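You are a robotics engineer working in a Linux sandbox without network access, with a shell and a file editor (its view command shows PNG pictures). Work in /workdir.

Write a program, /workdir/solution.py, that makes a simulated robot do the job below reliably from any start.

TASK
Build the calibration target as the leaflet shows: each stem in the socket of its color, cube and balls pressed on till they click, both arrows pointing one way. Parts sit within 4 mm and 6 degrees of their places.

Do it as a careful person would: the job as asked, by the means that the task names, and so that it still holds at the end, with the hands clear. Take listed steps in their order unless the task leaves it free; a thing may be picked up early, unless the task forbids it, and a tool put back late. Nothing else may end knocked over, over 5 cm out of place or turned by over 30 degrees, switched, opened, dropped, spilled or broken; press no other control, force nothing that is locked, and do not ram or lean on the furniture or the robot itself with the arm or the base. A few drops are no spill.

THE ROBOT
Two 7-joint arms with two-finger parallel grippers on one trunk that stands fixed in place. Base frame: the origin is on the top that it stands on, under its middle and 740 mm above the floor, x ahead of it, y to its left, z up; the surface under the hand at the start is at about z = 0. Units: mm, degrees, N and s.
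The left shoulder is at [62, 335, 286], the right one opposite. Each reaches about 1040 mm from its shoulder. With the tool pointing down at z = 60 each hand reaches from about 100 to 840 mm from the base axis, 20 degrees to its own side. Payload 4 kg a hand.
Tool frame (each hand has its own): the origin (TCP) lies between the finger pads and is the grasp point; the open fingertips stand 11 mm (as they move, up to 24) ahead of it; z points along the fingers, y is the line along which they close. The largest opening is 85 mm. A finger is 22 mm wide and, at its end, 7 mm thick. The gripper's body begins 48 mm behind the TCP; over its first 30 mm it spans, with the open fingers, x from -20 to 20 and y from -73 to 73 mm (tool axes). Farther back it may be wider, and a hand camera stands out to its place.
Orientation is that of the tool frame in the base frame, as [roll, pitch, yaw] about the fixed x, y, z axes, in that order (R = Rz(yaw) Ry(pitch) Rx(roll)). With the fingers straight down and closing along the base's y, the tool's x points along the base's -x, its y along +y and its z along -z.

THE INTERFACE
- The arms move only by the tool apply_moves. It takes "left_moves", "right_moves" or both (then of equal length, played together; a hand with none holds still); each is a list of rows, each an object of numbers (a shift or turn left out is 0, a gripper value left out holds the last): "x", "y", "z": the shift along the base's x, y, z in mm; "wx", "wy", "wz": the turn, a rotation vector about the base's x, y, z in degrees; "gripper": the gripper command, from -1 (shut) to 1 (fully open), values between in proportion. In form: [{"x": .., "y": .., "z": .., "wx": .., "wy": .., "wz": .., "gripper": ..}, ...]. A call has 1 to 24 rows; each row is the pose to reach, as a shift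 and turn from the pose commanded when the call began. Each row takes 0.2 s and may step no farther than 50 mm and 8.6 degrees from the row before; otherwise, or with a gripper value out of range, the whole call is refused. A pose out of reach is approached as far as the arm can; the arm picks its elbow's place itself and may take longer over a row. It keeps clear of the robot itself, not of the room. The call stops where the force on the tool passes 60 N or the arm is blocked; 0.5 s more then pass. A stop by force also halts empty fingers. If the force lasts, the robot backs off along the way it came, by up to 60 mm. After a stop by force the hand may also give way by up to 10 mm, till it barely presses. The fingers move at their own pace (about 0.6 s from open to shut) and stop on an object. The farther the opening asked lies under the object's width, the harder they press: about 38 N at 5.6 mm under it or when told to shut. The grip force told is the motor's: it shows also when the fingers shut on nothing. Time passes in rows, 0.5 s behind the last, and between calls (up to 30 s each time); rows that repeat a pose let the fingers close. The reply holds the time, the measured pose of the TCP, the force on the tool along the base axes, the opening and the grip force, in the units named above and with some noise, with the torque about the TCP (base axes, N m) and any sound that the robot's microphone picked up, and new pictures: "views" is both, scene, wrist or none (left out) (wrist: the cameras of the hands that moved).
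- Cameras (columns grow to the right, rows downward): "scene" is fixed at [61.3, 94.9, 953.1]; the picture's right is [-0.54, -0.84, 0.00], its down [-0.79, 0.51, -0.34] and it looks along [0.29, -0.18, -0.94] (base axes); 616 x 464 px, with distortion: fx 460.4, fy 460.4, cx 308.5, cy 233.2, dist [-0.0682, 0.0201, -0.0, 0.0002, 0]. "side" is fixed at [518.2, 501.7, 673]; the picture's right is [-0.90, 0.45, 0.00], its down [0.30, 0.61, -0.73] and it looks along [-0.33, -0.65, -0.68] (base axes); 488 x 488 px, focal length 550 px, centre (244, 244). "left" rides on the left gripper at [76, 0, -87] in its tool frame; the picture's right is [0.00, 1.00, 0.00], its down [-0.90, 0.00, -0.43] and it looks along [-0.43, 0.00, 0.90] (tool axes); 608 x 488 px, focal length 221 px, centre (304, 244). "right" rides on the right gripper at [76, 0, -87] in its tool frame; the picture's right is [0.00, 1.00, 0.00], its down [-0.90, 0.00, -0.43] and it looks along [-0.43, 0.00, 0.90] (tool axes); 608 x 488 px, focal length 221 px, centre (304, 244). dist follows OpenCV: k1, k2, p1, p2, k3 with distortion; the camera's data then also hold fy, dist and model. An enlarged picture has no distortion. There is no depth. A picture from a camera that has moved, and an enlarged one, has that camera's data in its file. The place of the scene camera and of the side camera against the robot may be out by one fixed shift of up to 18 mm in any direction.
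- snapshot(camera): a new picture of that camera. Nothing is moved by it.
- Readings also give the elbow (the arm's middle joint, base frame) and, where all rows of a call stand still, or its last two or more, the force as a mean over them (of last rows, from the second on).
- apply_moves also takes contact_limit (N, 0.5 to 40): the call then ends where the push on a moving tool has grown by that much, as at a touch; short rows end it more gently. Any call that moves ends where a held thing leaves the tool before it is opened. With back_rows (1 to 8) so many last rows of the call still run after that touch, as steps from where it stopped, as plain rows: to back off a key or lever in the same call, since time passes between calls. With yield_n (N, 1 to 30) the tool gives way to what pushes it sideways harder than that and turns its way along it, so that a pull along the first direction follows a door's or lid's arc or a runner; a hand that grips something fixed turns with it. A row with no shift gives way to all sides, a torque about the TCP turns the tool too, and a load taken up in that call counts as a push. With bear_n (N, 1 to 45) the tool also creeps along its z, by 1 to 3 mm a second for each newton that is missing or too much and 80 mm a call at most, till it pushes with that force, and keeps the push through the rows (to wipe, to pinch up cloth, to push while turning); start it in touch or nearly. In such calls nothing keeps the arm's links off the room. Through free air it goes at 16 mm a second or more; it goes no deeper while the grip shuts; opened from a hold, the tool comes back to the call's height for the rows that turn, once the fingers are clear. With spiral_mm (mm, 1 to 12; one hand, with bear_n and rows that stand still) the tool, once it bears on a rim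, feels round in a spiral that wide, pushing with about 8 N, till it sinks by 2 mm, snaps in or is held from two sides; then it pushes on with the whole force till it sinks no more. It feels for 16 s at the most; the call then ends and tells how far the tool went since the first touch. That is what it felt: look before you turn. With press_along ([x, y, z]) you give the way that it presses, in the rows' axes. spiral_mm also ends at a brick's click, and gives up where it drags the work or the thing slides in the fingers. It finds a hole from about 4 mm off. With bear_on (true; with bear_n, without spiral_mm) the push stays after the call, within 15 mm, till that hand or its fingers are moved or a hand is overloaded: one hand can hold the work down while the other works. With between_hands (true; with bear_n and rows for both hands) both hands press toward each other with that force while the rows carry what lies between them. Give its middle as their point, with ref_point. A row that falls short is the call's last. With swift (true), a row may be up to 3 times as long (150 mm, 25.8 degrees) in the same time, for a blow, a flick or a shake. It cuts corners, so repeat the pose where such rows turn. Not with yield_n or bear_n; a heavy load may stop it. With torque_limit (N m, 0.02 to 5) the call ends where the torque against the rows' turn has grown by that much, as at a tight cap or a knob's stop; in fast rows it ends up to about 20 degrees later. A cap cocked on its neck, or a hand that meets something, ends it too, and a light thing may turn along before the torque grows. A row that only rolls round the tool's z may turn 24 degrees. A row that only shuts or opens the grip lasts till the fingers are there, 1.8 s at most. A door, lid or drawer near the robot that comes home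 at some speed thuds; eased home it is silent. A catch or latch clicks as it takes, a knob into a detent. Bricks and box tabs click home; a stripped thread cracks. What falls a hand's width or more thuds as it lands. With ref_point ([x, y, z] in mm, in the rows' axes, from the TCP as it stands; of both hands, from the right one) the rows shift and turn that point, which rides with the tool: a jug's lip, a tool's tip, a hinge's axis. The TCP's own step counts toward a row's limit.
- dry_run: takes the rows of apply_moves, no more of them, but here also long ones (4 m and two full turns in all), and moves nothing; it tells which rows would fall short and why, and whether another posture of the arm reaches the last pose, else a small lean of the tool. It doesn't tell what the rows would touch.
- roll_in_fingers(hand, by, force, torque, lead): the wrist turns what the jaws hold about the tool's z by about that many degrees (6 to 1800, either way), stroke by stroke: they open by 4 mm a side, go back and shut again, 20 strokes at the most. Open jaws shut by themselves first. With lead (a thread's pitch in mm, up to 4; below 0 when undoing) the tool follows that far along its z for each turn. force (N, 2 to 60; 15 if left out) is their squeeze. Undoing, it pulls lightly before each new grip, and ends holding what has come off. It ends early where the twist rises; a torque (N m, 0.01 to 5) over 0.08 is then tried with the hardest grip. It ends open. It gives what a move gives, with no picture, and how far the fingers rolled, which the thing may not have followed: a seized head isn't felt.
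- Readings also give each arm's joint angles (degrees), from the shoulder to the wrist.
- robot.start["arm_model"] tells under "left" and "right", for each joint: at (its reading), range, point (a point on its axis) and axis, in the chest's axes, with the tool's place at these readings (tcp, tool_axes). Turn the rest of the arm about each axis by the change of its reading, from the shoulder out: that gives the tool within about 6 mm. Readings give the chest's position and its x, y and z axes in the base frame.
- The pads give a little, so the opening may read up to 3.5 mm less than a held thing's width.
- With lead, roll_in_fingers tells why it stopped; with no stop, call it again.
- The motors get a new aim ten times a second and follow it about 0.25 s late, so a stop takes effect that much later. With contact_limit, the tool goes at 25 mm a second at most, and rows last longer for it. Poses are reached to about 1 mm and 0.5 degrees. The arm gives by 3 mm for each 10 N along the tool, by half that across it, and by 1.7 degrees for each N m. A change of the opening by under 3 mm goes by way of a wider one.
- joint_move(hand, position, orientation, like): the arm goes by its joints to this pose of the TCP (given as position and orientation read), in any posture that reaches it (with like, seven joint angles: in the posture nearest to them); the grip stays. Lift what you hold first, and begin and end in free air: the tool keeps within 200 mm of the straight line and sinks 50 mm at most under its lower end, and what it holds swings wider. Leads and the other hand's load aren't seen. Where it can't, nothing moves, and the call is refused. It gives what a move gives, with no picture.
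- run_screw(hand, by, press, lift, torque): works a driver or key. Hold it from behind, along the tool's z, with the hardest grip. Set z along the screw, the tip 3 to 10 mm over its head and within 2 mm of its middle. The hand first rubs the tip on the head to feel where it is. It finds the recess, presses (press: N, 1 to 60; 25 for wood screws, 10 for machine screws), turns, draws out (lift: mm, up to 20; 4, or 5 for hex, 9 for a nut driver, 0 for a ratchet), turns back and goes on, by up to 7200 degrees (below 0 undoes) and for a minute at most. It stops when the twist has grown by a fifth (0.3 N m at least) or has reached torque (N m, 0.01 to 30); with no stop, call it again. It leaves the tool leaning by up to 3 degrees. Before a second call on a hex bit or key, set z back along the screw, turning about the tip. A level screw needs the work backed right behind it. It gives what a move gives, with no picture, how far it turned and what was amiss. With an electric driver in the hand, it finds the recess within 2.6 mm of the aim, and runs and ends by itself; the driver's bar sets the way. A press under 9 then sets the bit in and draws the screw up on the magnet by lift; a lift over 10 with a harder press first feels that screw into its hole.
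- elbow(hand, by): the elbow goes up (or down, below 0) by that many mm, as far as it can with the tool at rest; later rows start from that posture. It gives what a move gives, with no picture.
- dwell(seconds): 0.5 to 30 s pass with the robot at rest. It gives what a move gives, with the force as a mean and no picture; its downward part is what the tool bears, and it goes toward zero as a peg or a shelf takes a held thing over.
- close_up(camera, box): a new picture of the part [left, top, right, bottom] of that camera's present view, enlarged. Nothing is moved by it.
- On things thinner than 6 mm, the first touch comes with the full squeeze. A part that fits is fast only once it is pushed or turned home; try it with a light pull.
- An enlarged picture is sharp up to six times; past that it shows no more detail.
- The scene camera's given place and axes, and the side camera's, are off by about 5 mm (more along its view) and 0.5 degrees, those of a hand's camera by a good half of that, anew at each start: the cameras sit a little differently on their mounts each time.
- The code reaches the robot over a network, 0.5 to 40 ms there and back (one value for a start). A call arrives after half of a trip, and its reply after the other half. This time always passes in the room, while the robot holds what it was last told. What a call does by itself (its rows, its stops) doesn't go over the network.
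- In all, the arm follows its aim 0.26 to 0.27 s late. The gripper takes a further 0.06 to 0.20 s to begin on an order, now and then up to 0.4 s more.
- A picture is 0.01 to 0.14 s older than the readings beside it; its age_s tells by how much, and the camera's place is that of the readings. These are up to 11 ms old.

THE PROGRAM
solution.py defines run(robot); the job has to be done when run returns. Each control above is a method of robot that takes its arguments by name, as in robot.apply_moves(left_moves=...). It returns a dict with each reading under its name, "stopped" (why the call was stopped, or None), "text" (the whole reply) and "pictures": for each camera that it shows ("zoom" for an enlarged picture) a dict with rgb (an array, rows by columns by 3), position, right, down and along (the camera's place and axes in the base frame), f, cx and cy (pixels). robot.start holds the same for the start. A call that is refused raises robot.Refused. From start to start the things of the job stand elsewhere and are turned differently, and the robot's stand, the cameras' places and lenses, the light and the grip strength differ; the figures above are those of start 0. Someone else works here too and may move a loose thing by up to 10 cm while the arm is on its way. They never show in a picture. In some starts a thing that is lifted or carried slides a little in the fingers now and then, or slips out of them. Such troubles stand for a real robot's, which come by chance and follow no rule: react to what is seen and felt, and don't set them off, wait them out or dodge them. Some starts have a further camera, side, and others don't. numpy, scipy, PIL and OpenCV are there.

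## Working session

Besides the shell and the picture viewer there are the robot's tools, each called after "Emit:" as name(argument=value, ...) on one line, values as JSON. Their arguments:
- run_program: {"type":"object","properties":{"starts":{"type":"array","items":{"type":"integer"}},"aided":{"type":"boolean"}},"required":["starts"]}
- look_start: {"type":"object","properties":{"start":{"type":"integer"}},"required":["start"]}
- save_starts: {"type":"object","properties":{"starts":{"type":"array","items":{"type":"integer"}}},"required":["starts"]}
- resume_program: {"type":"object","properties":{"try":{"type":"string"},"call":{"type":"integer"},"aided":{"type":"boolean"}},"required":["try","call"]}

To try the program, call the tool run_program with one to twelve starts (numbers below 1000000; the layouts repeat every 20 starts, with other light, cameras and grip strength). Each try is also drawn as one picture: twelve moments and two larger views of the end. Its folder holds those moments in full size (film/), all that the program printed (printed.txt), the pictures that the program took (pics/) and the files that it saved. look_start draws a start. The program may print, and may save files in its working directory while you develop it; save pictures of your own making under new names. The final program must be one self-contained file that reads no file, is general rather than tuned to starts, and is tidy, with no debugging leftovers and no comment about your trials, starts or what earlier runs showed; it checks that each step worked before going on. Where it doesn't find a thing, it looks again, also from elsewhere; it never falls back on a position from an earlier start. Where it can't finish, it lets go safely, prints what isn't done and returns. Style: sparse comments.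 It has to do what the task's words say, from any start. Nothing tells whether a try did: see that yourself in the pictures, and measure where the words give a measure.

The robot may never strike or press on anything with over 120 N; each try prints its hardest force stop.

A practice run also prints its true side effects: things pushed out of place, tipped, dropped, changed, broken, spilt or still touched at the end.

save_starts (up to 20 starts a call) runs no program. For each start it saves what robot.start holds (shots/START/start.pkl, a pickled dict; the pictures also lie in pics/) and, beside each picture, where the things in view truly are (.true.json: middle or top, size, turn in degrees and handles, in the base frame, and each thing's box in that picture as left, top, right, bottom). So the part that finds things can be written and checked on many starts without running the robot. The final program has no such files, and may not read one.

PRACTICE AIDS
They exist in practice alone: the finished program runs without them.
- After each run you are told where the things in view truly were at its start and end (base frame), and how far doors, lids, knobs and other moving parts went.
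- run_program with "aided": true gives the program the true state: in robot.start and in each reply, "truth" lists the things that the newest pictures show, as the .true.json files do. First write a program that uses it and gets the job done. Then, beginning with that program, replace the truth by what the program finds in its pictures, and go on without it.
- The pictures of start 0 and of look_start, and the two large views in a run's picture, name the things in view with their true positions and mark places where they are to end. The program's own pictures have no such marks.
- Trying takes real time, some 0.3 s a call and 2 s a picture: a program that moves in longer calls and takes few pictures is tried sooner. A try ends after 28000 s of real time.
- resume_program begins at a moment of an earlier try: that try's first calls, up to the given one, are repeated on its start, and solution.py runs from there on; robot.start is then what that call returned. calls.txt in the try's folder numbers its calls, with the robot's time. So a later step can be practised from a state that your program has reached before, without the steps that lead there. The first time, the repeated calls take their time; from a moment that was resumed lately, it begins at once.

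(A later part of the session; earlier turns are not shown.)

```bash
cd /workdir/dev; cat src/00_head.py src/10_vision.py
```

```text
"""Builds the calibration target in the leaflet's order: cube, stems, balls.

Units are mm, degrees and N. A pose is a 4x4 matrix in the robot's base frame.
"""
import math
from dataclasses import dataclass
from functools import partial
from itertools import combinations, product

import cv2
import numpy as np
from scipy import ndimage
from scipy.spatial.transform import Rotation

# The base: origin on the table under its middle, x along its arrow.
DISC_RADIUS, DISC_TOP = 88.0, 13.0
SOCKET_RADIUS, SOCKET_BORE, SOCKET_TOP = 11.0, 4.2, 32.0
SOCKETS = {"blue": (-48, -50), "green": (-52, 46), "yellow": (34, 60), "red": (40, -56)}
POST_TOP, PEG_TOP = 36.0, 46.0

# The parts: origin in the middle of the lower end, z up, the cube's x along its arrow.
CUBE_SIDE = 40.0
STEM_LENGTH = {"blue": 124.0, "green": 104.0, "yellow": 84.0, "red": 64.0}
STEM_RADIUS, FOOT_RADIUS, FOOT_LENGTH, PIN_RADIUS, PIN_LENGTH = 6.0, 4.0, 16.0, 3.0, 8.0
HOLDER_TOP = 22.0
BALL_RADIUS, BALL_MIDDLE, COLLAR_RADIUS = 12.5, 18.5, 9.0

X, Y, Z = np.eye(3)


class Trouble(Exception):
    """A step did not work; it may be tried again."""


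# ---------------------------------------------------------------- geometry

def pose(position=(0, 0, 0), axes=np.eye(3)):
    result = np.eye(4)
    result[:3, :3], result[:3, 3] = axes, position
    return result


def shift(x=0.0, y=0.0, z=0.0):
    return pose((x, y, z))


def turn(x=0.0, y=0.0, z=0.0):
    return pose(axes=Rotation.from_rotvec([x, y, z], degrees=True).as_matrix())


def nudge(step):
    return shift(*step[:3]) @ turn(*step[3:])


def inverse(frame):
    return pose(-frame[:3, 3] @ frame[:3, :3], frame[:3, :3].T)


def apply(frame, points):
    return np.asarray(points, float) @ frame[:3, :3].T + frame[:3, 3]


def difference(start, end):
    """Shift and rotation vector, along the base axes, that lead from start to end."""
    spin = Rotation.from_matrix(end[:3, :3] @ start[:3, :3].T).as_rotvec(degrees=True)
    return np.r_[end[:3, 3] - start[:3, 3], spin]


def gap(start, end):
    step = difference(start, end)
    return np.linalg.norm(step[:3]), np.linalg.norm(step[3:])


def unit(vectors):
    return vectors / np.maximum(np.linalg.norm(vectors, axis=-1, keepdims=True), 1e-9)


def wrap(angle):
    return (angle + 180) % 360 - 180


def heading(vector):
    return math.degrees(math.atan2(vector[1], vector[0]))


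def lean(frame):
    return math.degrees(math.acos(np.clip(frame[2, 2], -1, 1)))


def flat(point, yaw=0.0, z=0.0):
    return shift(point[0], point[1], z) @ turn(z=yaw)


def hand_pose(point, yaw, pitch=0.0):
    """Fingers down, camera on the side that yaw names; pitch leans the wrist to that side."""
    return pose(point) @ turn(z=yaw) @ turn(y=pitch) @ turn(x=180)


# ---------------------------------------------------------------- pictures

class View:
    def __init__(self, picture, frame=None):
        self.rgb = picture["rgb"]
        self.smooth = cv2.GaussianBlur(self.rgb.astype(np.float32), (0, 0), 0.9)
        self.size = np.array(self.rgb.shape[1::-1])
        self.focal = np.array([picture["f"], picture.get("fy", picture["f"])])
        self.centre = np.array([picture["cx"], picture["cy"]]) - 0.5
        self.bend = np.array(picture.get("dist", (0, 0)), float)[:2]
        self.frame = self.given_frame(picture) if frame is None else frame

    @staticmethod
    def given_frame(picture):
        axes = np.array([picture["right"], picture["down"], picture["along"]]).T
        return pose(picture["position"], Rotation.from_matrix(axes).as_matrix())

    @property
    def eye(self):
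        return self.frame[:3, 3]

    def stretch(self, plane):
        square = np.minimum((plane ** 2).sum(-1, keepdims=True), 4)
        return 1 + self.bend[0] * square + self.bend[1] * square ** 2

    def project(self, points):
        local = (np.asarray(points, float) - self.eye) @ self.frame[:3, :3]
        plane = local[..., :2] / np.maximum(local[..., 2:], 1e-3)
        return self.centre + self.focal * plane * self.stretch(plane)

    def rays(self, pixels):
        bent = plane = (np.asarray(pixels, float) - self.centre) / self.focal
        for _ in range(4):
            plane = bent / self.stretch(plane)
        return unit(np.concatenate([plane, np.ones_like(plane[..., :1])], -1)) @ self.frame[:3, :3].T

    def cast(self, pixels, z):
        """Where the pixels' rays meet the level z."""
        rays = self.rays(pixels)
        return self.eye + rays * (z - self.eye[2]) / np.minimum(rays[..., 2:], -1e-3)

    def scale(self, point):
        """Pixels per mm at that point."""
        return self.focal[0] / max((point - self.eye) @ self.frame[:3, 2], 1.0)

    def inside(self, pixels, margin=1):
        return ((pixels >= margin) & (pixels <= self.size - 1 - margin)).all(-1)

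    def sample(self, pixels, image=None):
        image = self.smooth if image is None else image
        grid = np.clip(pixels, -9, 9999).astype(np.float32)
        grid = grid if grid.ndim == 3 else grid[None]
        values = cv2.remap(image, grid[..., 0], grid[..., 1], cv2.INTER_LINEAR,
                           borderMode=cv2.BORDER_REPLICATE)
        return values if np.ndim(pixels) == 3 else values[0]


# ---------------------------------------------------------------- outlines
# An outline lists visible edge points in the part's frame. Each row holds the point,
# the tangent, the outward direction and the tone: 1 where the inside is the brighter
# side, -1 where it is the darker, 0 where it may be either.

def edge_rows(points, tangents, outward, tone):
    points, tangents, outward = np.broadcast_arrays(points, tangents, outward)
    return np.c_[points, tangents, outward, np.full(len(points), tone)]


def ring(centre, radius, tone=0, count=40, axis=Z):
    first = unit(np.cross(axis, X if abs(axis[0]) < 0.9 else Y))
    angles = np.arange(count)[:, None] * 2 * np.pi / count
    outward = np.cos(angles) * first + np.sin(angles) * np.cross(axis, first)
    return edge_rows(centre + radius * outward, np.cross(axis, outward), outward, tone)


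def line(start, end, outward, tone=0, count=10):
    share = (np.arange(count)[:, None] + 1) / (count + 1)
    return edge_rows(start + share * (end - start), unit(end - start), outward, tone)


def polygon(corners, tone, spacing):
    """The corners run anticlockwise in the plane z = 0."""
    corners = np.c_[corners, np.zeros(len(corners))]
    return np.vstack([line(a, b, unit(np.cross(b - a, Z)), tone, int(np.linalg.norm(b - a) / spacing) + 1)
                      for a, b in zip(corners, np.roll(corners, -1, 0))])


def placed(frame, rows):
    axes = frame[:3, :3].T
    return np.c_[apply(frame, rows[:, :3]), rows[:, 3:6] @ axes, rows[:, 6:9] @ axes, rows[:, 9]]


def cylinder(eye, radius, low, high, count, tone=0):
    """Both flanks and both rims, hidden stretches included."""
    rows = [ring(low * Z, radius, tone, 32), ring(high * Z, radius, tone, 32)]
    distance = np.hypot(*eye[:2])
    if distance > 1.5 * radius:
        for angle in math.atan2(eye[1], eye[0]) + np.array([-1, 1]) * math.acos(radius / distance):
            outward = np.array([math.cos(angle), math.sin(angle), 0])
            rows.append(line(radius * outward + low * Z, radius * outward + high * Z, outward, tone, count))
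    return np.vstack(rows)


def unhidden(rows, eye, girth):
    """Drops what a turned body, of radius girth(z), hides from the eye."""
    steps = np.geomspace(0.6, 60, 28)[:, None, None]
    path = rows[:, :3] + steps * unit(eye - rows[:, :3])
    return rows[~(np.hypot(path[..., 0], path[..., 1]) < girth(path[..., 2]) - 0.08).any(0)]


def stem_girth(length, z):
    levels = [0, FOOT_LENGTH, length - PIN_LENGTH, length]
    return np.array([0, FOOT_RADIUS, STEM_RADIUS, PIN_RADIUS, 0])[np.searchsorted(levels, z)]


def stem_outline(length, eye, above=0.0):
    shoulder = length - PIN_LENGTH
    rows = np.vstack([cylinder(eye, FOOT_RADIUS, 1.0, FOOT_LENGTH, 8),
                      cylinder(eye, STEM_RADIUS, FOOT_LENGTH, shoulder, 24),
                      cylinder(eye, PIN_RADIUS, shoulder, length - 1.0, 5)])
    return unhidden(rows[rows[:, 2] >= above], eye, partial(stem_girth, length))


def ball_girth(z):
    sphere = np.sqrt(np.maximum(BALL_RADIUS ** 2 - (z - BALL_MIDDLE) ** 2, 0))
    return np.maximum(sphere, COLLAR_RADIUS * ((z > 0) & (z < BALL_MIDDLE)))


def sphere_outline(eye, middle=BALL_MIDDLE * Z):
    share = BALL_RADIUS / np.linalg.norm(eye - middle)
    axis = unit(eye - middle)
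    return ring(middle + BALL_RADIUS * share * axis, BALL_RADIUS * math.sqrt(1 - share ** 2), 0, 60, axis)


def ball_outline(eye):
    collar = cylinder(eye, COLLAR_RADIUS, 0.0, 9.0, 6)
    rows = np.vstack([sphere_outline(eye), collar[collar[:, 2] < 8.9], ring(0 * Z, COLLAR_RADIUS, 0, 45)])
    return unhidden(rows, eye, ball_girth)


CUBE_FACES = [turn(), turn(y=90), turn(y=-90), turn(x=90), turn(x=-90)]
CODE_SQUARE = polygon(14.0 * np.array([(1, 1), (-1, 1), (-1, -1), (1, -1)]), -1, 2.0)
CUBE_ARROW = polygon([(12, 0), (-1, 10), (-1, 3.6), (-11, 3.6), (-11, -3.6), (-1, -3.6), (-1, -10)], 1, 2.0)


def cube_outline(eye):
    rows = [np.zeros((0, 10))]
    for index, face in enumerate(CUBE_FACES):
        frame = shift(z=CUBE_SIDE / 2) @ face @ shift(z=CUBE_SIDE / 2)
        if unit(eye - frame[:3, 3]) @ frame[:3, 2] > 0.25:
            rows.append(placed(frame, np.vstack([CODE_SQUARE, CUBE_ARROW]) if index == 0 else CODE_SQUARE))
    return np.vstack(rows)


def base_outline(eye, empty=tuple(SOCKETS)):
    rows = []
    for colour, (x, y) in SOCKETS.items():
        rows.append(ring(np.array([x, y, SOCKET_TOP]), SOCKET_RADIUS, 1, 36))
        if colour in empty:
            rows.append(ring(np.array([x, y, SOCKET_TOP]), SOCKET_BORE, -1, 28))
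    rim = ring(DISC_TOP * Z, DISC_RADIUS, -1, 90)
    rows.append(rim[((eye - rim[:, :3]) * rim[:, 6:9]).sum(1) < 0])
    return np.vstack(rows)


# ---------------------------------------------------------------- fitting outlines to edges

def in_picture(view, rows):
    """Pixels and outward picture normals of an outline in the base frame."""
    pixels = view.project(rows[:, :3])
    tangents = view.project(rows[:, :3] + 0.05 * rows[:, 3:6]) - pixels
    normals = unit(tangents[:, ::-1] * (1, -1))
    outward = view.project(rows[:, :3] + 0.05 * rows[:, 6:9]) - pixels
    return pixels, normals * np.where((normals * outward).sum(1) < 0, -1, 1)[:, None]


def contrast(inner, outer, tone):
    """Relative strength of an edge of the expected tone."""
    step = inner - outer
    strength = np.where(tone == 0, np.linalg.norm(step, axis=-1) / 1.4,
                        tone * (inner.max(-1) - outer.max(-1)))
    return strength / (0.5 * (inner + outer).mean(-1) + 40)


def nearest_edges(view, rows, reach):
    """For each outline point: the edge pixel, the normal, its offset and whether there is an edge."""
    pixels, normals = in_picture(view, rows)
    span = max(3.0, reach * view.scale(rows[:, :3].mean(0)))
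    offsets = np.arange(-math.ceil(span) - 1, math.ceil(span) + 1.1, 0.5)
    profile = view.sample(pixels[:, None] + offsets[:, None] * normals[:, None])
    inner, outer, offsets = profile[:, :-4], profile[:, 4:], offsets[2:-2]
    strength = contrast(inner, outer, rows[:, 9:])
    peak = (strength[:, 1:-1] >= strength[:, :-2]) & (strength[:, 1:-1] > strength[:, 2:])
    merit = peak * np.sqrt(np.maximum(strength[:, 1:-1], 0)) * np.exp(-(offsets[1:-1] / span) ** 2)
    best = merit.argmax(1) + 1
    index = np.arange(len(rows))
    slope = np.linalg.norm(inner - outer, axis=-1)
    before, at, after = (slope[index, best + k] for k in (-1, 0, 1))
    offset = offsets[best] + 0.25 * np.clip((before - after) / np.minimum(before - 2 * at + after, -1e-6), -2, 2)
    found = (merit.max(1) > 0) & (strength[index, best] > 0.035) & view.inside(pixels, 3)
    return pixels + offset[:, None] * normals, normals, offset, found


def solve(misses, start, prior, spread, tolerance):
    """Robust least squares with a Gaussian prior."""
    values = start.copy()
    for _ in range(2):
        miss = misses(values)
        slopes = np.array([(misses(values + 1e-3 * e) - miss) / 1e-3 for e in np.eye(len(values))]).T
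        weights = 1 / (1 + (miss / tolerance) ** 2) ** 1.5 / (2 * tolerance) ** 2
        normal = slopes.T @ (slopes * weights[:, None]) + np.diag(spread ** -2.0)
        values -= np.linalg.solve(normal, slopes.T @ (weights * miss) + (values - prior) / spread ** 2)
    return values


def fit(views, outline, place, spread, reach):
    """Fits the values of place(values, view), a part's pose, to the views' edges.

    Gives the values and the share of the outline that lies on edges.
    """
    spread = np.maximum(np.asarray(spread, float), 1e-3)
    values = np.zeros(len(spread))
    reaches = np.r_[np.geomspace(reach, 0.4, 5), 0.4]
    for step, width in enumerate(reaches):
        marks, hits = [], [np.zeros(1)]
        for view in views:
            frame = place(values, view)
            rows = outline(apply(inverse(frame), view.eye))
            if len(rows):
                edges, normals, offsets, found = nearest_edges(view, placed(frame, rows), width)
                scale = view.scale(frame[:3, 3])
                marks.append((view, rows[found, :3], edges[found], normals[found] / scale))
                hits.append(found & (np.abs(offsets) < max(1.2, 0.25 * scale)))
        if step == len(reaches) - 1 or not marks:
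            return values, np.concatenate(hits).mean()

        def misses(trial):
            return np.concatenate([((view.project(apply(place(trial, view), points)) - edges) * normals).sum(1)
                                   for view, points, edges, normals in marks])

        values = solve(misses, values, 0 * values, spread, 0.4 * width)


def locate(views, outline, guess, spread, reach=2.0, pivot=0.0):
    """Refines a part's pose; spread bounds its shifts and its turns about the height pivot."""
    def place(values, _view=None):
        return guess @ shift(z=pivot) @ nudge(values) @ shift(z=-pivot)

    values, support = fit(views, outline, place, spread, reach)
    return place(values), support


def likeliest(view, outline, guesses, blur, count=3):
    """The guesses whose outlines lie best on the picture's edges, at a coarse scale."""
    width = max(1.0, blur * view.scale(guesses[0][:3, 3]))
    image = cv2.GaussianBlur(view.smooth, (0, 0), 0.5 * width)
    merits, rows, seen_from = [], None, None
    for guess in guesses:
        eye = apply(inverse(guess), view.eye)
        if rows is None or unit(eye) @ seen_from < 0.995:
            rows, seen_from = outline(eye), unit(eye)
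        pixels, normals = in_picture(view, placed(guess, rows))
        inner, outer = view.sample(np.array([pixels - width * normals, pixels + width * normals]), image)
        strength = np.clip(contrast(inner, outer, rows[:, 9]), -0.3, 0.3) * view.inside(pixels)
        merits.append(strength.sum() / (len(rows) + 10))
    return [guesses[i] for i in np.argsort(merits)[::-1][:count]]
```

```bash
cd /workdir/dev; cat src/20_arm.py src/90_record.py build.sh xl2.py e6.py
```

```text
# ---------------------------------------------------------------- the arms

CAMERA_AXES = Rotation.from_matrix(np.array([[0, 1, 0], [-0.9028, 0, -0.4301], [-0.4301, 0, 0.9028]]).T).as_matrix()
CAMERA_MOUNT = pose((76.3, 0, -86.7), CAMERA_AXES)
ROW_KEYS = ("x", "y", "z", "wx", "wy", "wz")
FULL_WIDTH = 85.0


def fingertip(width):
    """How far the fingertips stand ahead of the TCP."""
    return math.sqrt(57 ** 2 - ((width - 12) / 2) ** 2) - 32.7


def blend(start, end, share, twist=None):
    """A pose between two others; twist names the whole turn about the vertical."""
    if twist is None:
        twist = twist_between(start, end)
    rest = difference(start, turn(z=-twist) @ end)[3:]
    axes = (turn(z=share * twist) @ turn(*share * rest) @ start)[:3, :3]
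    return pose(start[:3, 3] + share * (end[:3, 3] - start[:3, 3]), axes)


def twist_between(start, end):
    _, _, z, w = Rotation.from_matrix(end[:3, :3] @ start[:3, :3].T).as_quat()
    return wrap(2 * math.degrees(math.atan2(z, w)))


def glide(start, end, speed=40.0, twist=None):
    """Row poses that ease in and out; speed is in mm per row."""
    twist = twist_between(start, end) if twist is None else twist
    angle = abs(twist) + gap(start, turn(z=-twist) @ end)[1]
    length = max(gap(start, end)[0] / speed, angle / 8.0, 1e-6)
    count = math.ceil(length + 1.5)
    steps = np.minimum(1, np.minimum(np.arange(1, count + 1) / 2, np.arange(count, 0, -1) ** 2 / 9))
    while steps.sum() < length:
        steps = np.insert(steps, len(steps) // 2, 1.0)
    return [blend(start, end, share, twist) for share in np.cumsum(steps) / steps.sum()]


class Linkage:
    """The arm's joints, from the model that the robot tells."""

    def __init__(self, model, chest):
        self.rest, self.limits = np.array(model["at"]), np.array(model["range"])
        self.points = apply(chest, model["point"])
        self.axes = unit(np.array(model["axis"]) @ chest[:3, :3].T)
        self.tool = chest @ pose(model["tcp"], Rotation.from_matrix(np.array(model["tool_axes"]).T).as_matrix())

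    def forward(self, joints):
        frame, points, axes = np.eye(4), [], []
        spins = Rotation.from_rotvec(self.axes * (joints - self.rest)[:, None], degrees=True).as_matrix()
        for point, axis, spin in zip(self.points, self.axes, spins):
            points.append(apply(frame, point))
            axes.append(frame[:3, :3] @ axis)
            frame = frame @ pose(point - spin @ point, spin)
        return frame @ self.tool, np.array(points), np.array(axes)

    def inverse(self, target, joints):
        joints = np.array(joints, float)
        for _ in range(30):
            tool, points, axes = self.forward(joints)
            miss = difference(tool, target) * np.repeat([1 / 300, math.pi / 180], 3)
            if np.linalg.norm(miss) < 3e-3:
                return joints
            slopes = np.r_[np.cross(axes, tool[:3, 3] - points).T / 300, axes.T]
            step = np.degrees(slopes.T @ np.linalg.solve(slopes @ slopes.T + 2e-3 * np.eye(6), miss))
            joints += step * min(1, 30 / np.abs(step).max())
        return None

    def slack(self, joints):
        return np.minimum(joints - self.limits[:, 0], self.limits[:, 1] - joints).min()


class Arm:
    def __init__(self, robot, name, readings):
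        self.robot, self.name, self.readings = robot, name, readings
        self.side = 1 if name == "left" else -1
        chest = pose(readings["chest position"], np.array(readings["chest axes"]).T)
        self.linkage = Linkage(robot.start["arm_model"][name], chest)
        self.mount = CAMERA_MOUNT
        self.aim = self.pose
        self.heard = []

    def reading(self, key):
        return np.array(self.readings[f"{self.name}_{key}"], float)

    @property
    def pose(self):
        axes = Rotation.from_euler("xyz", self.reading("orientation"), degrees=True).as_matrix()
        return pose(self.reading("position"), axes)

    @property
    def joints(self):
        return self.reading("joint angles")

    @property
    def width(self):
        return float(self.reading("width"))

    def take(self, reply):
        self.readings.update(reply)
        self.heard += [text for text in reply["text"].lower().splitlines() if "click" in text or "thud" in text]
        return reply

    def rows(self, poses, width=None):
        grip = {} if width is None else {"gripper": float(np.clip(2 * width / FULL_WIDTH - 1, -1, 1))}
        return {f"{self.name}_moves": [dict(zip(ROW_KEYS, difference(self.aim, p).tolist()), **grip) for p in poses]}

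    def play(self, poses, width=None, **options):
        """One call. Gives whether it ran to its last pose."""
        reply = self.take(self.robot.apply_moves(**self.rows(poses, width), **options))
        distance, angle = gap(poses[-1], self.pose)
        arrived = not reply["stopped"] and distance < 7 and angle < 2.5 and "bear_n" not in options
        self.aim = poses[-1] if arrived else self.pose
        return arrived

    def follow(self, poses, width=None, **options):
        for first in range(0, len(poses), 20):
            if not self.play(poses[first:first + 20], width, **options):
                raise Trouble(f"the {self.name} arm stopped short: {self.readings['stopped']}")

    def move(self, target, speed=40.0, width=None, **options):
        self.follow(glide(self.aim, target, speed) + [target], width, **options)

    def can_follow(self, poses):
        return "fall short" not in self.robot.dry_run(**self.rows(poses))["text"]

    def swing(self, target, like):
        """Goes by the joints, into the posture nearest to like."""
        angles = Rotation.from_matrix(target[:3, :3]).as_euler("xyz", degrees=True)
        try:
            self.take(self.robot.joint_move(hand=self.name, position=target[:3, 3].tolist(),
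                                            orientation=angles.tolist(), like=np.asarray(like).tolist()))
        except self.robot.Refused:
            return False
        arrived = gap(target, self.pose)[0] < 7
        self.aim = target if arrived else self.pose
        return arrived

    def grip(self, width):
        self.play([self.aim] * 2, width)

    def look(self, point=None, radius=0.0):
        """A picture of the hand's camera, enlarged around the point if one is given."""
        if point is None:
            picture = self.robot.snapshot(camera=self.name)["pictures"][self.name]
        else:
            wide = View(self.robot.start["pictures"][self.name], self.pose @ self.mount)
            half = np.maximum(1.15 * radius * wide.scale(point), wide.size / 12)
            middle = wide.project(point)
            box = np.r_[np.clip(middle - half, 0, wide.size - 40), np.clip(middle + half, 40, wide.size)]
            picture = self.robot.close_up(camera=self.name, box=box.round().astype(int).tolist())["pictures"]["zoom"]
        tool = pose(self.pose[:3, 3], View.given_frame(picture)[:3, :3] @ CAMERA_AXES.T)
        return View(picture, tool @ self.mount)




import pickle as _pk, time as _tm, traceback as _tb
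np.set_printoptions(precision=2, suppress=True, linewidth=200)
class _Rec:
    def __init__(s, robot):
        s._r = robot; s.Refused = robot.Refused; s.start = robot.start; s._f = open('rec.pkl', 'wb'); s._put('start', {}, robot.start)
    def _put(s, name, kw, r):
        if isinstance(r, dict):
            r = dict(r); r['pictures'] = {c: {k: v for k, v in p.items() if k != 'rgb'} for c, p in r.get('pictures', {}).items()}
        _pk.dump((name, kw, r), s._f); s._f.flush()
    def __getattr__(s, name):
        def f(**kw):
            try: r = getattr(s._r, name)(**kw)
            except s.Refused as e:
                s._put(name, kw, str(e)); raise
            s._put(name, kw, r); return r
        return f
_run = run
def run(robot):
    t = _tm.time()
    try: _run(_Rec(robot))
    finally: print('real seconds %.0f' % (_tm.time() - t))
#!/bin/bash
# build.sh [files...]  -> solution.py ; no args = final program + recorder ; "final" = final program alone
cd /workdir
if [ "$1" = final ]; then cat dev/src/[0-5]*.py > solution.py
elif [ $# = 0 ]; then cat dev/src/[0-5]*.py dev/src/8*.py dev/src/90_record.py > solution.py
else cat dev/src/[0-5]*.py "$@" dev/src/90_record.py > solution.py; fi
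cat dev/src/[0-5]*.py > dev/sol.py
python3 -m py_compile solution.py
from PIL import Image
import pickle
def keep(name,v):
    pickle.dump(dict(rgb=v.rgb,f=v.focal[0],cx=v.centre[0]+.5,cy=v.centre[1]+.5,frame=v.frame),open(name+'.pkl','wb')); return v
def rep(a,t=''):
    rd=a.readings
    extra=[l for l in rd['text'].split('\n') if not l.startswith(('time','left_','right_','chest','left joints','right joints'))]
    print(t,rd['time'],a.pose[:3,3],'F',a.reading('wrist_force'),'M',a.reading('moment'),'w',a.width,extra)
def calibrate(a,guess,yaws):
    views=[]
    for yaw,off in zip(yaws,((0,0),(-70,0),(-30,40))):
        a.move(hand_pose(guess[:3,3]+(0,0,120),yaw)@shift(*off))
        views.append(a.look(guess[:3,3]+20*Z,105))
    def place(x,v): return v.frame@inverse(nudge(x[:6]))@inverse(v.frame)@guess@shift(*x[6:8])@turn(z=x[8])
    x,s=fit(views,base_outline,place,[5,5,5,.6,.6,.6,10,10,5],6)
    a.mount=a.mount@nudge(x[:6]); print('calib',x,s)
    return guess@shift(*x[6:8])@turn(z=x[8])
def settle(a,T):
    a.move(T,10)
    for k in range(3):
        e=difference(a.pose,T)[:3]
        if np.hypot(*e[:2])<.45: break
        a.play([pose(.6*e)@a.aim]*2)
    print('settled',difference(T,a.pose))
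def setup(robot):
    rd=dict(robot.start)
    L,R=Arm(robot,'left',rd),Arm(robot,'right',rd)
    for a in (L,R): a.move(shift(z=380-a.pose[2,3])@a.pose)
    for a in (L,R): park(a)
    TT={}
    for t in robot.start['truth']: TT.setdefault(t['name'],[]).append(t)
    return L,R,TT
def park(a):
    T=hand_pose([380,a.side*380,380],-a.side*90); a.swing(T,[0,1,0,92,0,87,99])
def run(robot):
    L,R,TT=setup(robot)
    t=TT['target base'][0]; B=flat(t['centre'],t['yaw']-90)
    a=R
    a.move(hand_pose(B[:3,3]+(0,0,250),130))
    B=calibrate(a,B,(130,45,-40)); print(B[:3,3],heading(B[:3,0]))
    keep('post',a.look(B[:3,3]+35*Z,20))
    t=TT['code cube'][0]; C=flat(t['centre'],t['yaw']-90)
    a.move(hand_pose(B[:3,3]+(0,0,150),25))
    a.move(hand_pose(C[:3,3]+(0,0,120),25),width=65)
    C,s=locate([a.look(C[:3,3]+20*Z,40)],cube_outline,C,[3,3,0,0,0,3],3); print('cube',C[:3,3],heading(C[:3,0]),s)
    G=hand_pose(C[:3,3]+(0,0,32),heading(C[:3,0]))
    a.move(shift(z=40)@G); a.move(G,10); a.grip(0); rep(a,'grip')
    H=inverse(a.pose)@C
    a.move(shift(z=60)@G,20)
    S=B@shift(z=PEG_TOP)
    a.move(shift(z=20)@S@inverse(H))
    T,s=locate([keep('cubein',a.look(apply(a.pose@H,20*Z),40))],cube_outline,a.pose@H,[2,2,2,2,2,2],2,20); print('inhand',difference(a.pose@H,T),s)
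    H=inverse(a.pose)@T
    settle(a,shift(z=3)@S@inverse(H))
    for k in range(14):
        a.play([shift(z=-.75)@a.aim,shift(z=-1.5)@a.aim,shift(z=-1.5)@a.aim,shift(z=-1.5)@a.aim]); rep(a,'cube %s'%(inverse(B)@a.pose@H)[:3,3])
        if abs(a.reading('wrist_force')[2])>35: break
    a.play([shift(z=2)@a.aim]*2)
    a.grip(65); a.move(shift(z=100)@a.aim)
    T,s=locate([keep('cubeon',a.look(B[:3,3]+55*Z,40))],cube_outline,B@shift(z=35),[2,2,3,2,2,2],2,20); print('seated',difference(B,T),s)
    a.move(shift(z=120)@a.aim)
    zz=np.array([0,1,-.3]);zz/=np.linalg.norm(zz); y=np.cross(zz,[0,0,1]);y/=np.linalg.norm(y)
    print(a.swing(pose([300,-230,280],np.array([np.cross(y,zz),y,zz]).T),[-66.05,32.6,-35.77,129.82,137.07,-74.42,-30.11]))
    a=L
    a.move(hand_pose(B[:3,3]+(0,0,250),-130))
    B=calibrate(a,B,(-130,-45,40)); print(B[:3,3],heading(B[:3,0]))
    a.move(shift(z=120)@a.aim)
    t=TT['blue stem'][0]; C=flat(t['centre'],0,6)
    a.move(hand_pose(C[:3,3]+(0,0,230),50),width=35)
    a.move(hand_pose(C[:3,3]+(0,0,170),50))
    f=partial(stem_outline,124,above=23)
    C,s=locate([keep('stem0',a.look(C[:3,3]+90*Z,40))],f,C,[3,3,0,.3,.3,0],3); print('stem',C[:3,3],lean(C),s)
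    G=hand_pose(C[:3,3]+(0,0,106),50)
    a.move(G,10); a.grip(0); rep(a,'grip')
    H=inverse(a.pose)@C
    a.move(shift(z=30)@G,5); rep(a,'out')
    a.move(shift(z=150)@G)
    a.move(hand_pose([300,-70,330],0)); keep('side0',R.look(apply(a.pose@H,10*Z),15)); keep('side1',R.look(apply(a.pose@H,60*Z),70));keep('side2',R.look(apply(a.pose@H,115*Z),15))
    pickle.dump(a.pose@H,open('stempose.pkl','wb'))
    S=B@shift(*SOCKETS['blue'],SOCKET_TOP)
    a.move(hand_pose(S[:3,3]+(0,0,106+60),0))
    T,s=locate([keep('stemin',a.look(apply(a.pose@H,70*Z),60))],partial(stem_outline,124),a.pose@H,[2,2,2,1,1,0],2,100); print('inhand',difference(a.pose@H,T),s)
    H=inverse(a.pose)@T
    A=hand_pose(S[:3,3],0); A=pose(S[:3,3]-(A@H)[:3,3])@A
    settle(a,shift(z=3)@A)
    for k in range(18):
        a.play([shift(z=-.75)@a.aim,shift(z=-1.5)@a.aim,shift(z=-1.5)@a.aim,shift(z=-1.5)@a.aim]); rep(a,'stem %s'%((a.pose@H)[:3,3]-S[:3,3]))
        if abs(a.reading('wrist_force')[2])>25: break
    a.play([shift(z=2)@a.aim]*2)
    a.grip(35); a.move(shift(z=70)@a.aim,20)
    P,s=locate([keep('stemon',a.look(S[:3,3]+90*Z,30))],f,S@shift(z=-16),[1,1,2,1,1,0],2); print('seated',difference(S,P),apply(P,124*Z)-S[:3,3],s)
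    a.move(shift(z=100)@a.aim); park(a)
    a=R; park(a)
    C=flat((269,-70))
    a.move(hand_pose(C[:3,3]+(0,0,200),45),width=47); a.move(hand_pose(C[:3,3]+(0,0,80),45))
    C,s=locate([a.look(C[:3,3]+16*Z,20)],ball_outline,C,[3,3,0,0,0,0],3); print('ball',C[:3,3],s)
    G=hand_pose(C[:3,3]+(0,0,27),45)
    a.move(G,10); a.grip(0); rep(a,'grip')
    H=inverse(a.pose)@C
    a.move(shift(z=175)@G)
    S=flat(apply(P,124*Z),0,140)
    a.move(shift(z=30)@S@inverse(H))
    T,s=locate([keep('ballin',a.look(apply(a.pose@H,16*Z),20))],ball_outline,a.pose@H,[2,2,2,3,3,0],2,18.5); print('inhand',difference(a.pose@H,T),s)
    H=inverse(a.pose)@T
    P2,s=locate([keep('pin',a.look(S[:3,3]-10*Z,20))],f,P,[1,1,.3,.5,.5,0],2); print('pin',apply(P2,124*Z)-S[:3,3],s)
    settle(a,shift(z=3)@S@inverse(H))
    for k in range(14):
        a.play([shift(z=-.75)@a.aim,shift(z=-1.5)@a.aim,shift(z=-1.5)@a.aim,shift(z=-1.5)@a.aim]); rep(a,'ball %s'%((a.pose@H)[:3,3]-S[:3,3]))
        if abs(a.reading('wrist_force')[2])>30: break
    a.play([shift(z=2)@a.aim]*2)
    a.grip(47); a.move(shift(z=40)@a.aim,20)
    T,s=locate([keep('ballon',a.look(S[:3,3]+10*Z,20))],ball_outline,S@shift(z=-8),[2,2,3,2,2,0],3,18.5); print('seated',difference(S,T),s)
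```

```bash
cd /workdir; cat runs/009_start15/printed.txt | cut -c1-260
```

```text
calib [ 2.21 -0.32  3.04  0.06  0.06 -0.13 -0.12  0.29  0.5 ] 0.9210779595765158
[328.89  75.3    0.  ] -2.501883775955895
cube [142.96  38.31   0.  ] 25.16889558062324 0.6809815950920245
grip 34.2 [142.3  37.9  32.8] F [ 0.8 -0.8  1.2] M [-0.02 -0.03  0.03] w 39.9 []
inhand [ 1.23 -0.25  1.3   0.07 -0.08  0.11] 0.9877300613496932
settled [ 0.46 -0.93  0.81  0.08  0.12  0.18]
cube [ 0.62 -0.56 48.4 ] 43.9 [327.6  74.9  79.9] F [-0.6 -0.6 -0.1] M [ 0.01 -0.01 -0.01] w 39.9 []
cube [ 0.52 -0.46 47.2 ] 45.2 [327.5  75.   78.7] F [0.1 0.1 0. ] M [-0.04 -0.01  0.04] w 39.9 []
cube [ 0.62 -0.46 44.6 ] 46.6 [327.6  75.   76.1] F [ 0.4 -0.6 -0.8] M [ 0.   -0.02 -0.03] w 39.9 []
cube [ 0.69 -0.65 44.1 ] 48.0 [327.6  74.7  75.6] F [ 1.9  1.6 -0.5] M [ 0.09 -0.07 -0.04] w 39.9 []
cube [ 0.74 -0.66 42.91] 49.3 [327.6  74.8  74.4] F [2.5 0.  0.9] M [ 0.01 -0.07  0.01] w 39.9 []
cube [ 0.71 -0.06 40.71] 50.6 [327.6  75.4  72.2] F [ 2.4 -0.6  1. ] M [-0.01 -0.07  0.  ] w 39.9 []
cube [ 0.61 -0.06 38.71] 52.0 [327.5  75.4  70.2] F [ 2.9 -0.5  0. ] M [ 0.03 -0.09  0.01] w 39.9 []
cube [ 0.61 -0.06 38.61] 53.3 [327.5  75.4  70.1] F [ 1.3 -0.5  0.5] M [ 0.02 -0.12 -0.02] w 39.9 []
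cube [ 0.87 -0.45 36.3 ] 54.7 [327.8  75.   67.8] F [-0.4  0.3  2.3] M [ 0.   -0.02  0.02] w 39.9 []
cube [ 0.82 -0.35 36.2 ] 56.0 [327.8  75.1  67.7] F [ 0.4 -0.8  2.5] M [ 0.   -0.03 -0.01] w 39.9 []
cube [ 1.12 -0.19 35.41] 57.4 [328.   75.2  66.9] F [ 0.6 -1.9  5.2] M [-0.03 -0.04  0.01] w 39.9 ['heard: snap']
cube [ 1.12 -0.29 35.41] 58.7 [328.   75.1  66.9] F [ 1.3 -0.6  5.6] M [-0.07 -0.01 -0.01] w 39.9 []
cube [ 1.12 -0.19 35.41] 60.1 [328.   75.2  66.9] F [ 0.6 -1.   9.4] M [-0.11 -0.02  0.01] w 39.9 []
cube [ 1.07 -0.24 35.4 ] 61.4 [328.   75.2  66.9] F [-1.8 -3.5 15.3] M [-0.16  0.03 -0.04] w 39.9 []
seated [ 0.76 -0.16 36.42  0.05 -0.1   0.15] 0.9938650306748467
True
calib [ 2.54 -1.97 -0.67 -0.05 -0.2  -0.17  0.03 -0.2  -0.24] 0.9258902791145333
[328.91  75.1    0.  ] -2.738466789392241
stem [312.7  358.32   6.  ] 0.06684856699493774 0.7983193277310925
grip 98.5 [312.4 358.3 112. ] F [ 0.6 -0.1  0.4] M [-0.05 -0.04 -0.01] w 12.0 []
out 100.8 [312.8 357.5 141.9] F [ 0.2 -1.4  0.1] M [-0.01  0.01  0.01] w 12.0 []
inhand [-0.92  0.03 -1.26 -0.1  -0.24  0.  ] 0.7875
settled [-0.17 -0.25 -0.16 -0.1   0.    0.  ]
stem [-0.07 -0.54  1.94] 112.2 [279.4  27.1 141.2] F [-1.  -0.9  0. ] M [-0.01  0.03 -0.01] w 12.0 []
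stem [-0.17 -0.54 -0.36] 113.5 [279.3  27.1 138.9] F [-0.3  0.3  0.5] M [ 0.01 -0.04 -0.01] w 12.0 []
stem [ 0.15  0.06 -1.55] 114.9 [279.8  27.7 137.7] F [-0.4  0.5  0.5] M [-0.01  0.06  0.01] w 12.0 []
stem [-0.34 -0.04 -2.25] 116.2 [279.5  27.6 137. ] F [-1.8  0.8  1.9] M [-0.01  0.16  0.  ] w 12.0 []
stem [-0.55 -0.04 -5.15] 117.5 [279.1  27.6 134.1] F [-1.2  1.2 -0.5] M [0.02 0.05 0.01] w 12.0 []
stem [-0.65 -0.04 -6.15] 118.9 [279.   27.6 133.1] F [-0.8 -0.2 -0.2] M [-0.02  0.02  0.  ] w 12.0 []
stem [-0.37 -0.04 -7.76] 120.2 [279.1  27.6 131.5] F [-0.8 -0.5  0. ] M [-0.03  0.03  0.02] w 12.0 []
stem [-0.57 -0.14 -9.96] 121.6 [278.9  27.5 129.3] F [-0.2 -0.6 -0.4] M [-0.01  0.02  0.  ] w 12.0 []
stem [-0.57 -0.24 -9.86] 122.9 [278.9  27.4 129.4] F [-0.3 -0.3  0.1] M [-0.03  0.01  0.03] w 12.0 []
stem [ -0.53  -0.45 -11.45] 124.3 [279.5  27.  127.8] F [-2.6 -0.3  0.3] M [0.06 0.15 0.02] w 12.0 []
stem [ -0.23  -0.15 -14.15] 125.6 [279.8  27.3 125.1] F [-2.4  0.9 -0.4] M [ 0.02  0.18 -0.01] w 12.0 []
stem [  0.03  -0.   -14.85] 127.0 [279.5  28.2 124.4] F [ 0.  -1.1  0.3] M [-0.17  0.02  0.03] w 12.0 []
stem [ -0.47   0.27 -17.16] 128.3 [279.   28.1 122.1] F [ 0.  -0.5 -0.1] M [-0.07  0.01  0.01] w 12.0 []
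stem [ -0.47   0.36 -17.16] 129.7 [279.   28.  122.1] F [-1.  -0.7  2.7] M [0.   0.05 0.03] w 12.0 []
stem [ -0.44   0.25 -17.15] 131.0 [279.4  27.7 122.1] F [-0.5  0.1  5.4] M [0.05 0.08 0.02] w 12.0 []
stem [ -0.35   0.25 -17.16] 132.4 [279.3  27.7 122.1] F [-0.1 -0.1  8. ] M [0.07 0.07 0.01] w 12.0 []
stem [  0.13   0.02 -17.26] 133.7 [279.6  27.1 122. ] F [-2.5  1.9 11.4] M [0.1  0.1  0.02] w 12.0 []
stem [  0.22  -0.17 -17.36] 135.1 [279.5  27.1 121.9] F [-1.6  2.3 16.8] M [0.14 0.03 0.01] w 12.0 []
seated [ -0.83   0.25 -17.38   0.06   0.02   0.  ] [ -0.79   0.13 106.62] 0.8833333333333333
ball [268.66 -70.52   0.  ] 0.967741935483871
grip 169.5 [268.1 -70.6  27.8] F [-0.8 -0.4  0.6] M [0.02 0.01 0.  ] w 23.7 []
inhand [-0.24  0.29  0.32  0.26 -0.02  0.  ] 0.8846153846153846
pin [ 0.44 -0.31 -1.39] 0.9008264462809917
settled [ 0.02 -0.43  0.02  0.26 -0.02  0.  ]
ball [ 0.03 -0.3   2.82] 178.6 [277.5  26.9 170.3] F [1.1 0.1 0.3] M [-0.01 -0.02  0.  ] w 23.7 []
ball [ 0.33 -0.1   1.02] 179.9 [277.8  27.1 168.5] F [-0.9 -0.3 -0.5] M [ 0.01 -0.02  0.01] w 23.7 []
ball [ 0.33 -0.3  -0.48] 181.2 [277.8  26.9 167. ] F [ 0.4  1.  -0.2] M [ 0.02  0.   -0.03] w 23.7 []
ball [ 0.73  0.5  -1.58] 182.6 [278.2  27.7 165.9] F [ 0.6 -0.2 -0.1] M [ 0.02 -0.03 -0.02] w 23.7 []
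ball [ 0.73  0.5  -2.88] 183.9 [278.2  27.7 164.6] F [ 0.3  0.6 -0.9] M [-0.02 -0.01  0.01] w 23.7 []
ball [ 0.33  0.2  -4.28] 185.3 [277.8  27.4 163.2] F [ 0.3  0.3 -0.3] M [ 0.    0.01 -0.02] w 23.7 []
ball [ 0.33  0.1  -6.58] 186.7 [277.8  27.3 160.9] F [ 0.  -0.6  0.1] M [-0.01  0.03 -0.01] w 23.7 []
ball [ 0.03 -0.67 -7.68] 188.0 [277.4  26.5 159.8] F [1.6 0.4 1.5] M [ 0.01 -0.1  -0.01] w 23.7 ['heard: snap']
ball [-0.27 -0.44 -7.68] 189.3 [277.1  26.8 159.8] F [ 0.8 -1.6  5.4] M [-0.08 -0.12 -0.04] w 23.7 []
ball [ 0.16 -0.34 -7.78] 190.7 [277.6  26.9 159.7] F [ 0.1 -0.3  7.2] M [-0.06 -0.01  0.  ] w 23.7 []
ball [ 0.3  -0.2  -7.78] 192.0 [277.7  27.  159.7] F [ 0.2 -2.  10.3] M [-0.1  -0.02  0.  ] w 23.7 []
ball [ 1.26  0.83 -7.68] 193.4 [278.6  28.1 159.8] F [-0.8  0.5 14.5] M [-0.07  0.01 -0.01] w 23.7 []
ball [ 1.46  1.23 -7.68] 194.7 [278.8  28.5 159.8] F [-0.1 -1.1 15.5] M [-0.06 -0.02  0.06] w 23.7 []
ball [ 1.6   1.37 -7.68] 196.1 [278.9  28.6 159.8] F [ 0.3 -0.2 18.9] M [-0.07 -0.01  0.02] w 23.7 []
real seconds 180
Traceback (most recent call last):
  File "solution.py", line 655, in run
    try: _run(_Rec(robot))
         ~~~~^^^^^^^^^^^^^
  File "solution.py", line 632, in run
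    a.grip(47); a.move(shift(z=40)@a.aim,20)
                ~~~~~~^^^^^^^^^^^^^^^^^^^^^^
  File "solution.py", line 488, in move
    self.follow(glide(self.aim, target, speed) + [target], width, **options)
    ~~~~~~~~~~~^^^^^^^^^^^^^^^^^^^^^^^^^^^^^^^^^^^^^^^^^^^^^^^^^^^^^^^^^^^^^
  File "solution.py", line 485, in follow
    raise Trouble(f"the {self.name} arm stopped short: {self.readings['stopped']}")
<run_path>.Trouble: the right arm stopped short: None
```

```bash
cd /workdir; ls shots/4 shots/4/pics; cat dev/viz.py dev/mont.py; python3 - <<'E'
import json,pickle
s=pickle.load(open('shots/4/start.pkl','rb'))
print(s.keys()); print({k:(v.shape if hasattr(v,'shape') else v) for k,v in s['pictures']['scene'].items()})
import glob
f=sorted(glob.glob('shots/4/pics/*scene*.true.json'))[0]
for t in json.load(open(f)) if isinstance(json.load(open(f)),list) else json.load(open(f)).get('things'): print(t)
E
```

```text
shots/4:
pics
start.pkl

shots/4/pics:
000_left.json
000_left.png
000_left.true.json
000_right.json
000_right.png
000_right.true.json
000_scene.json
000_scene.png
000_scene.true.json
000_side.json
000_side.png
000_side.true.json
import sys,pickle,os
from sol import *
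from PIL import Image
np.set_printoptions(precision=2,suppress=True,linewidth=200)
def overlay(view,rows,out=None,col=(255,0,255),s=1):
    im=cv2.resize(view.rgb,None,fx=s,fy=s,interpolation=cv2.INTER_CUBIC) if out is None else out
    im=im.copy()
    for u in view.project(rows[:,:3]):
        if np.abs(u).max()<5000: cv2.circle(im,tuple(np.round(((u+.5)*s-.5)*8).astype(int)),8,col,-1,cv2.LINE_AA,3)
    return im
def show(view,outline,T,**k): return overlay(view,placed(T,outline(apply(inverse(T),view.eye))),**k)
def sheet(ims,cols=3,name='m.png',scale=1):
    if scale!=1: ims=[cv2.resize(i,None,fx=scale,fy=scale,interpolation=cv2.INTER_AREA) for i in ims]
    w=max(i.shape[1] for i in ims);h=max(i.shape[0] for i in ims)
    W=np.zeros((h*((len(ims)+cols-1)//cols),w*cols,3),np.uint8)
    for k,i in enumerate(ims): W[k//cols*h:k//cols*h+i.shape[0],k%cols*w:k%cols*w+i.shape[1]]=i
    Image.fromarray(W).save('/workdir/dev/'+name)
def oldview(f,m):
    d=pickle.load(open(f,'rb'));c=d['pic'];tool=pose(d['pose'][d['cam']][0],View.given_frame(c)[:3,:3]@CAMERA_AXES.T)
    v=View(c,tool@shift(76.3+m[0],m[1],-86.7+m[2])@turn(*m[3:])@pose(axes=CAMERA_AXES)); v.tool=tool; return v
import sys
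from PIL import Image
def mont(out,files,cols=3,scale=1.0):
    ims=[Image.open(f).convert('RGB') for f in files]
    if scale!=1: ims=[i.resize((int(i.width*scale),int(i.height*scale)),Image.LANCZOS) for i in ims]
    w=max(i.width for i in ims);h=max(i.height for i in ims)
    rows=(len(ims)+cols-1)//cols
    W=Image.new('RGB',(w*cols,h*rows))
    for k,i in enumerate(ims): W.paste(i,((k%cols)*w,(k//cols)*h))
    W.save(out)
if __name__=='__main__':
    mont(sys.argv[1],sys.argv[4:],int(sys.argv[2]),float(sys.argv[3]))
dict_keys(['stopped', 'text', 'time', 'left_position', 'left_orientation', 'left_wrist_force', 'left_moment', 'left_width', 'left_grasp_force', 'left_joint angles', 'left_elbow', 'right_position', 'right_orientation', 'right_wrist_force', 'right_moment', 'right_width', 'right_grasp_force', 'right_joint angles', 'right_elbow', 'chest position', 'chest axes', 'pictures', 'arm_model'])
{'position': (3,), 'right': (3,), 'down': (3,), 'along': (3,), 'f': 467.4, 'cx': 308.5, 'cy': 233.2, 'fy': 467.5, 'dist': (5,), 'model': 'radial', 'age_s': 0.051, 'rgb': (464, 616, 3)}
{'name': 'target base', 'centre': [223.0, -65.0, 23.0], 'size': [176.0, 176.0, 46.0], 'yaw': -82.0, 'tilt': 0, 'foot_top_z': [0.0, 46.0], 'box': [288, 199, 374, 283]}
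{'name': 'green stem', 'centre': [181.0, 240.0, 58.0], 'size': [12.0, 12.0, 104.0], 'yaw': -60.0, 'tilt': 0, 'foot_top_z': [6.0, 110.0], 'box': [172, 277, 188, 290]}
{'name': 'red stem', 'centre': [206.0, 197.0, 38.0], 'size': [12.0, 12.0, 64.0], 'yaw': -60.0, 'tilt': 0, 'foot_top_z': [6.0, 70.0], 'box': [198, 263, 208, 274]}
{'name': 'blue stem', 'centre': [231.0, 154.0, 68.0], 'size': [12.0, 12.0, 124.0], 'yaw': -60.0, 'tilt': 0, 'foot_top_z': [6.0, 130.0], 'box': [213, 239, 228, 258]}
{'name': 'yellow stem', 'centre': [256.0, 110.0, 48.0], 'size': [12.0, 12.0, 84.0], 'yaw': -60.0, 'tilt': 0, 'foot_top_z': [6.0, 90.0], 'box': [237, 228, 247, 242]}
{'name': 'marker ball', 'centre': [14.0, -127.0, 16.0], 'size': [25.0, 23.0, 31.0], 'yaw': -32.0, 'tilt': 0, 'foot_top_z': [0.0, 31.0], 'box': [379, 328, 392, 342]}
{'name': 'marker ball', 'centre': [82.0, 7.0, 16.0], 'size': [25.0, 23.0, 31.0], 'yaw': 57.0, 'tilt': 0, 'foot_top_z': [0.0, 31.0], 'box': [304, 307, 317, 314]}
{'name': 'marker ball', 'centre': [328.0, -281.0, 16.0], 'size': [25.0, 23.0, 31.0], 'yaw': -91.0, 'tilt': 0, 'foot_top_z': [0.0, 31.0], 'box': [414, 168, 425, 181]}
{'name': 'marker ball', 'centre': [273.0, -202.0, 16.0], 'size': [25.0, 23.0, 31.0], 'yaw': 44.0, 'tilt': 0, 'foot_top_z': [0.0, 31.0], 'box': [384, 198, 396, 211]}
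{'name': 'code cube', 'centre': [194.0, -276.0, 20.0], 'size': [40.0, 40.0, 40.0], 'yaw': 100.0, 'tilt': 0, 'foot_top_z': [0.0, 40.0], 'box': [420, 218, 449, 248]}
{'name': 'leaflet', 'centre': [450.0, -6.0, 133.0], 'size': [420.0, 193.0, 265.0], 'yaw': -89.0, 'tilt': 0, 'foot_top_z': [0.0, 265.0], 'box': [158, 37, 388, 208]}
{'name': 'pen pot', 'centre': [455.0, 350.0, 49.0], 'size': [80.0, 80.0, 98.0], 'yaw': -90.0, 'tilt': 0, 'foot_top_z': [0.0, 98.0], 'box': [85, 139, 142, 194]}
{'name': 'stem holder', 'centre': [219.0, 175.0, 11.0], 'size': [210.0, 60.0, 22.0], 'yaw': -60.0, 'tilt': 0, 'foot_top_z': [0.0, 22.0], 'box': [166, 221, 265, 309]}
{'name': 'notebook', 'centre': [455.0, -470.0, 7.0], 'size': [155.0, 210.0, 13.0], 'yaw': -96.0, 'tilt': 0, 'foot_top_z': [0.0, 13.0], 'box': [442, 68, 526, 157]}
```

```bash
cd /workdir; python3 dev/mont.py dev/m.png 3 1.0 shots/4/pics/*scene.png shots/8/pics/*scene.png shots/2/pics/*scene.png shots/4/pics/*right.png shots/8/pics/*left.png shots/2/pics/*right.png
```

```text
(no output)
```

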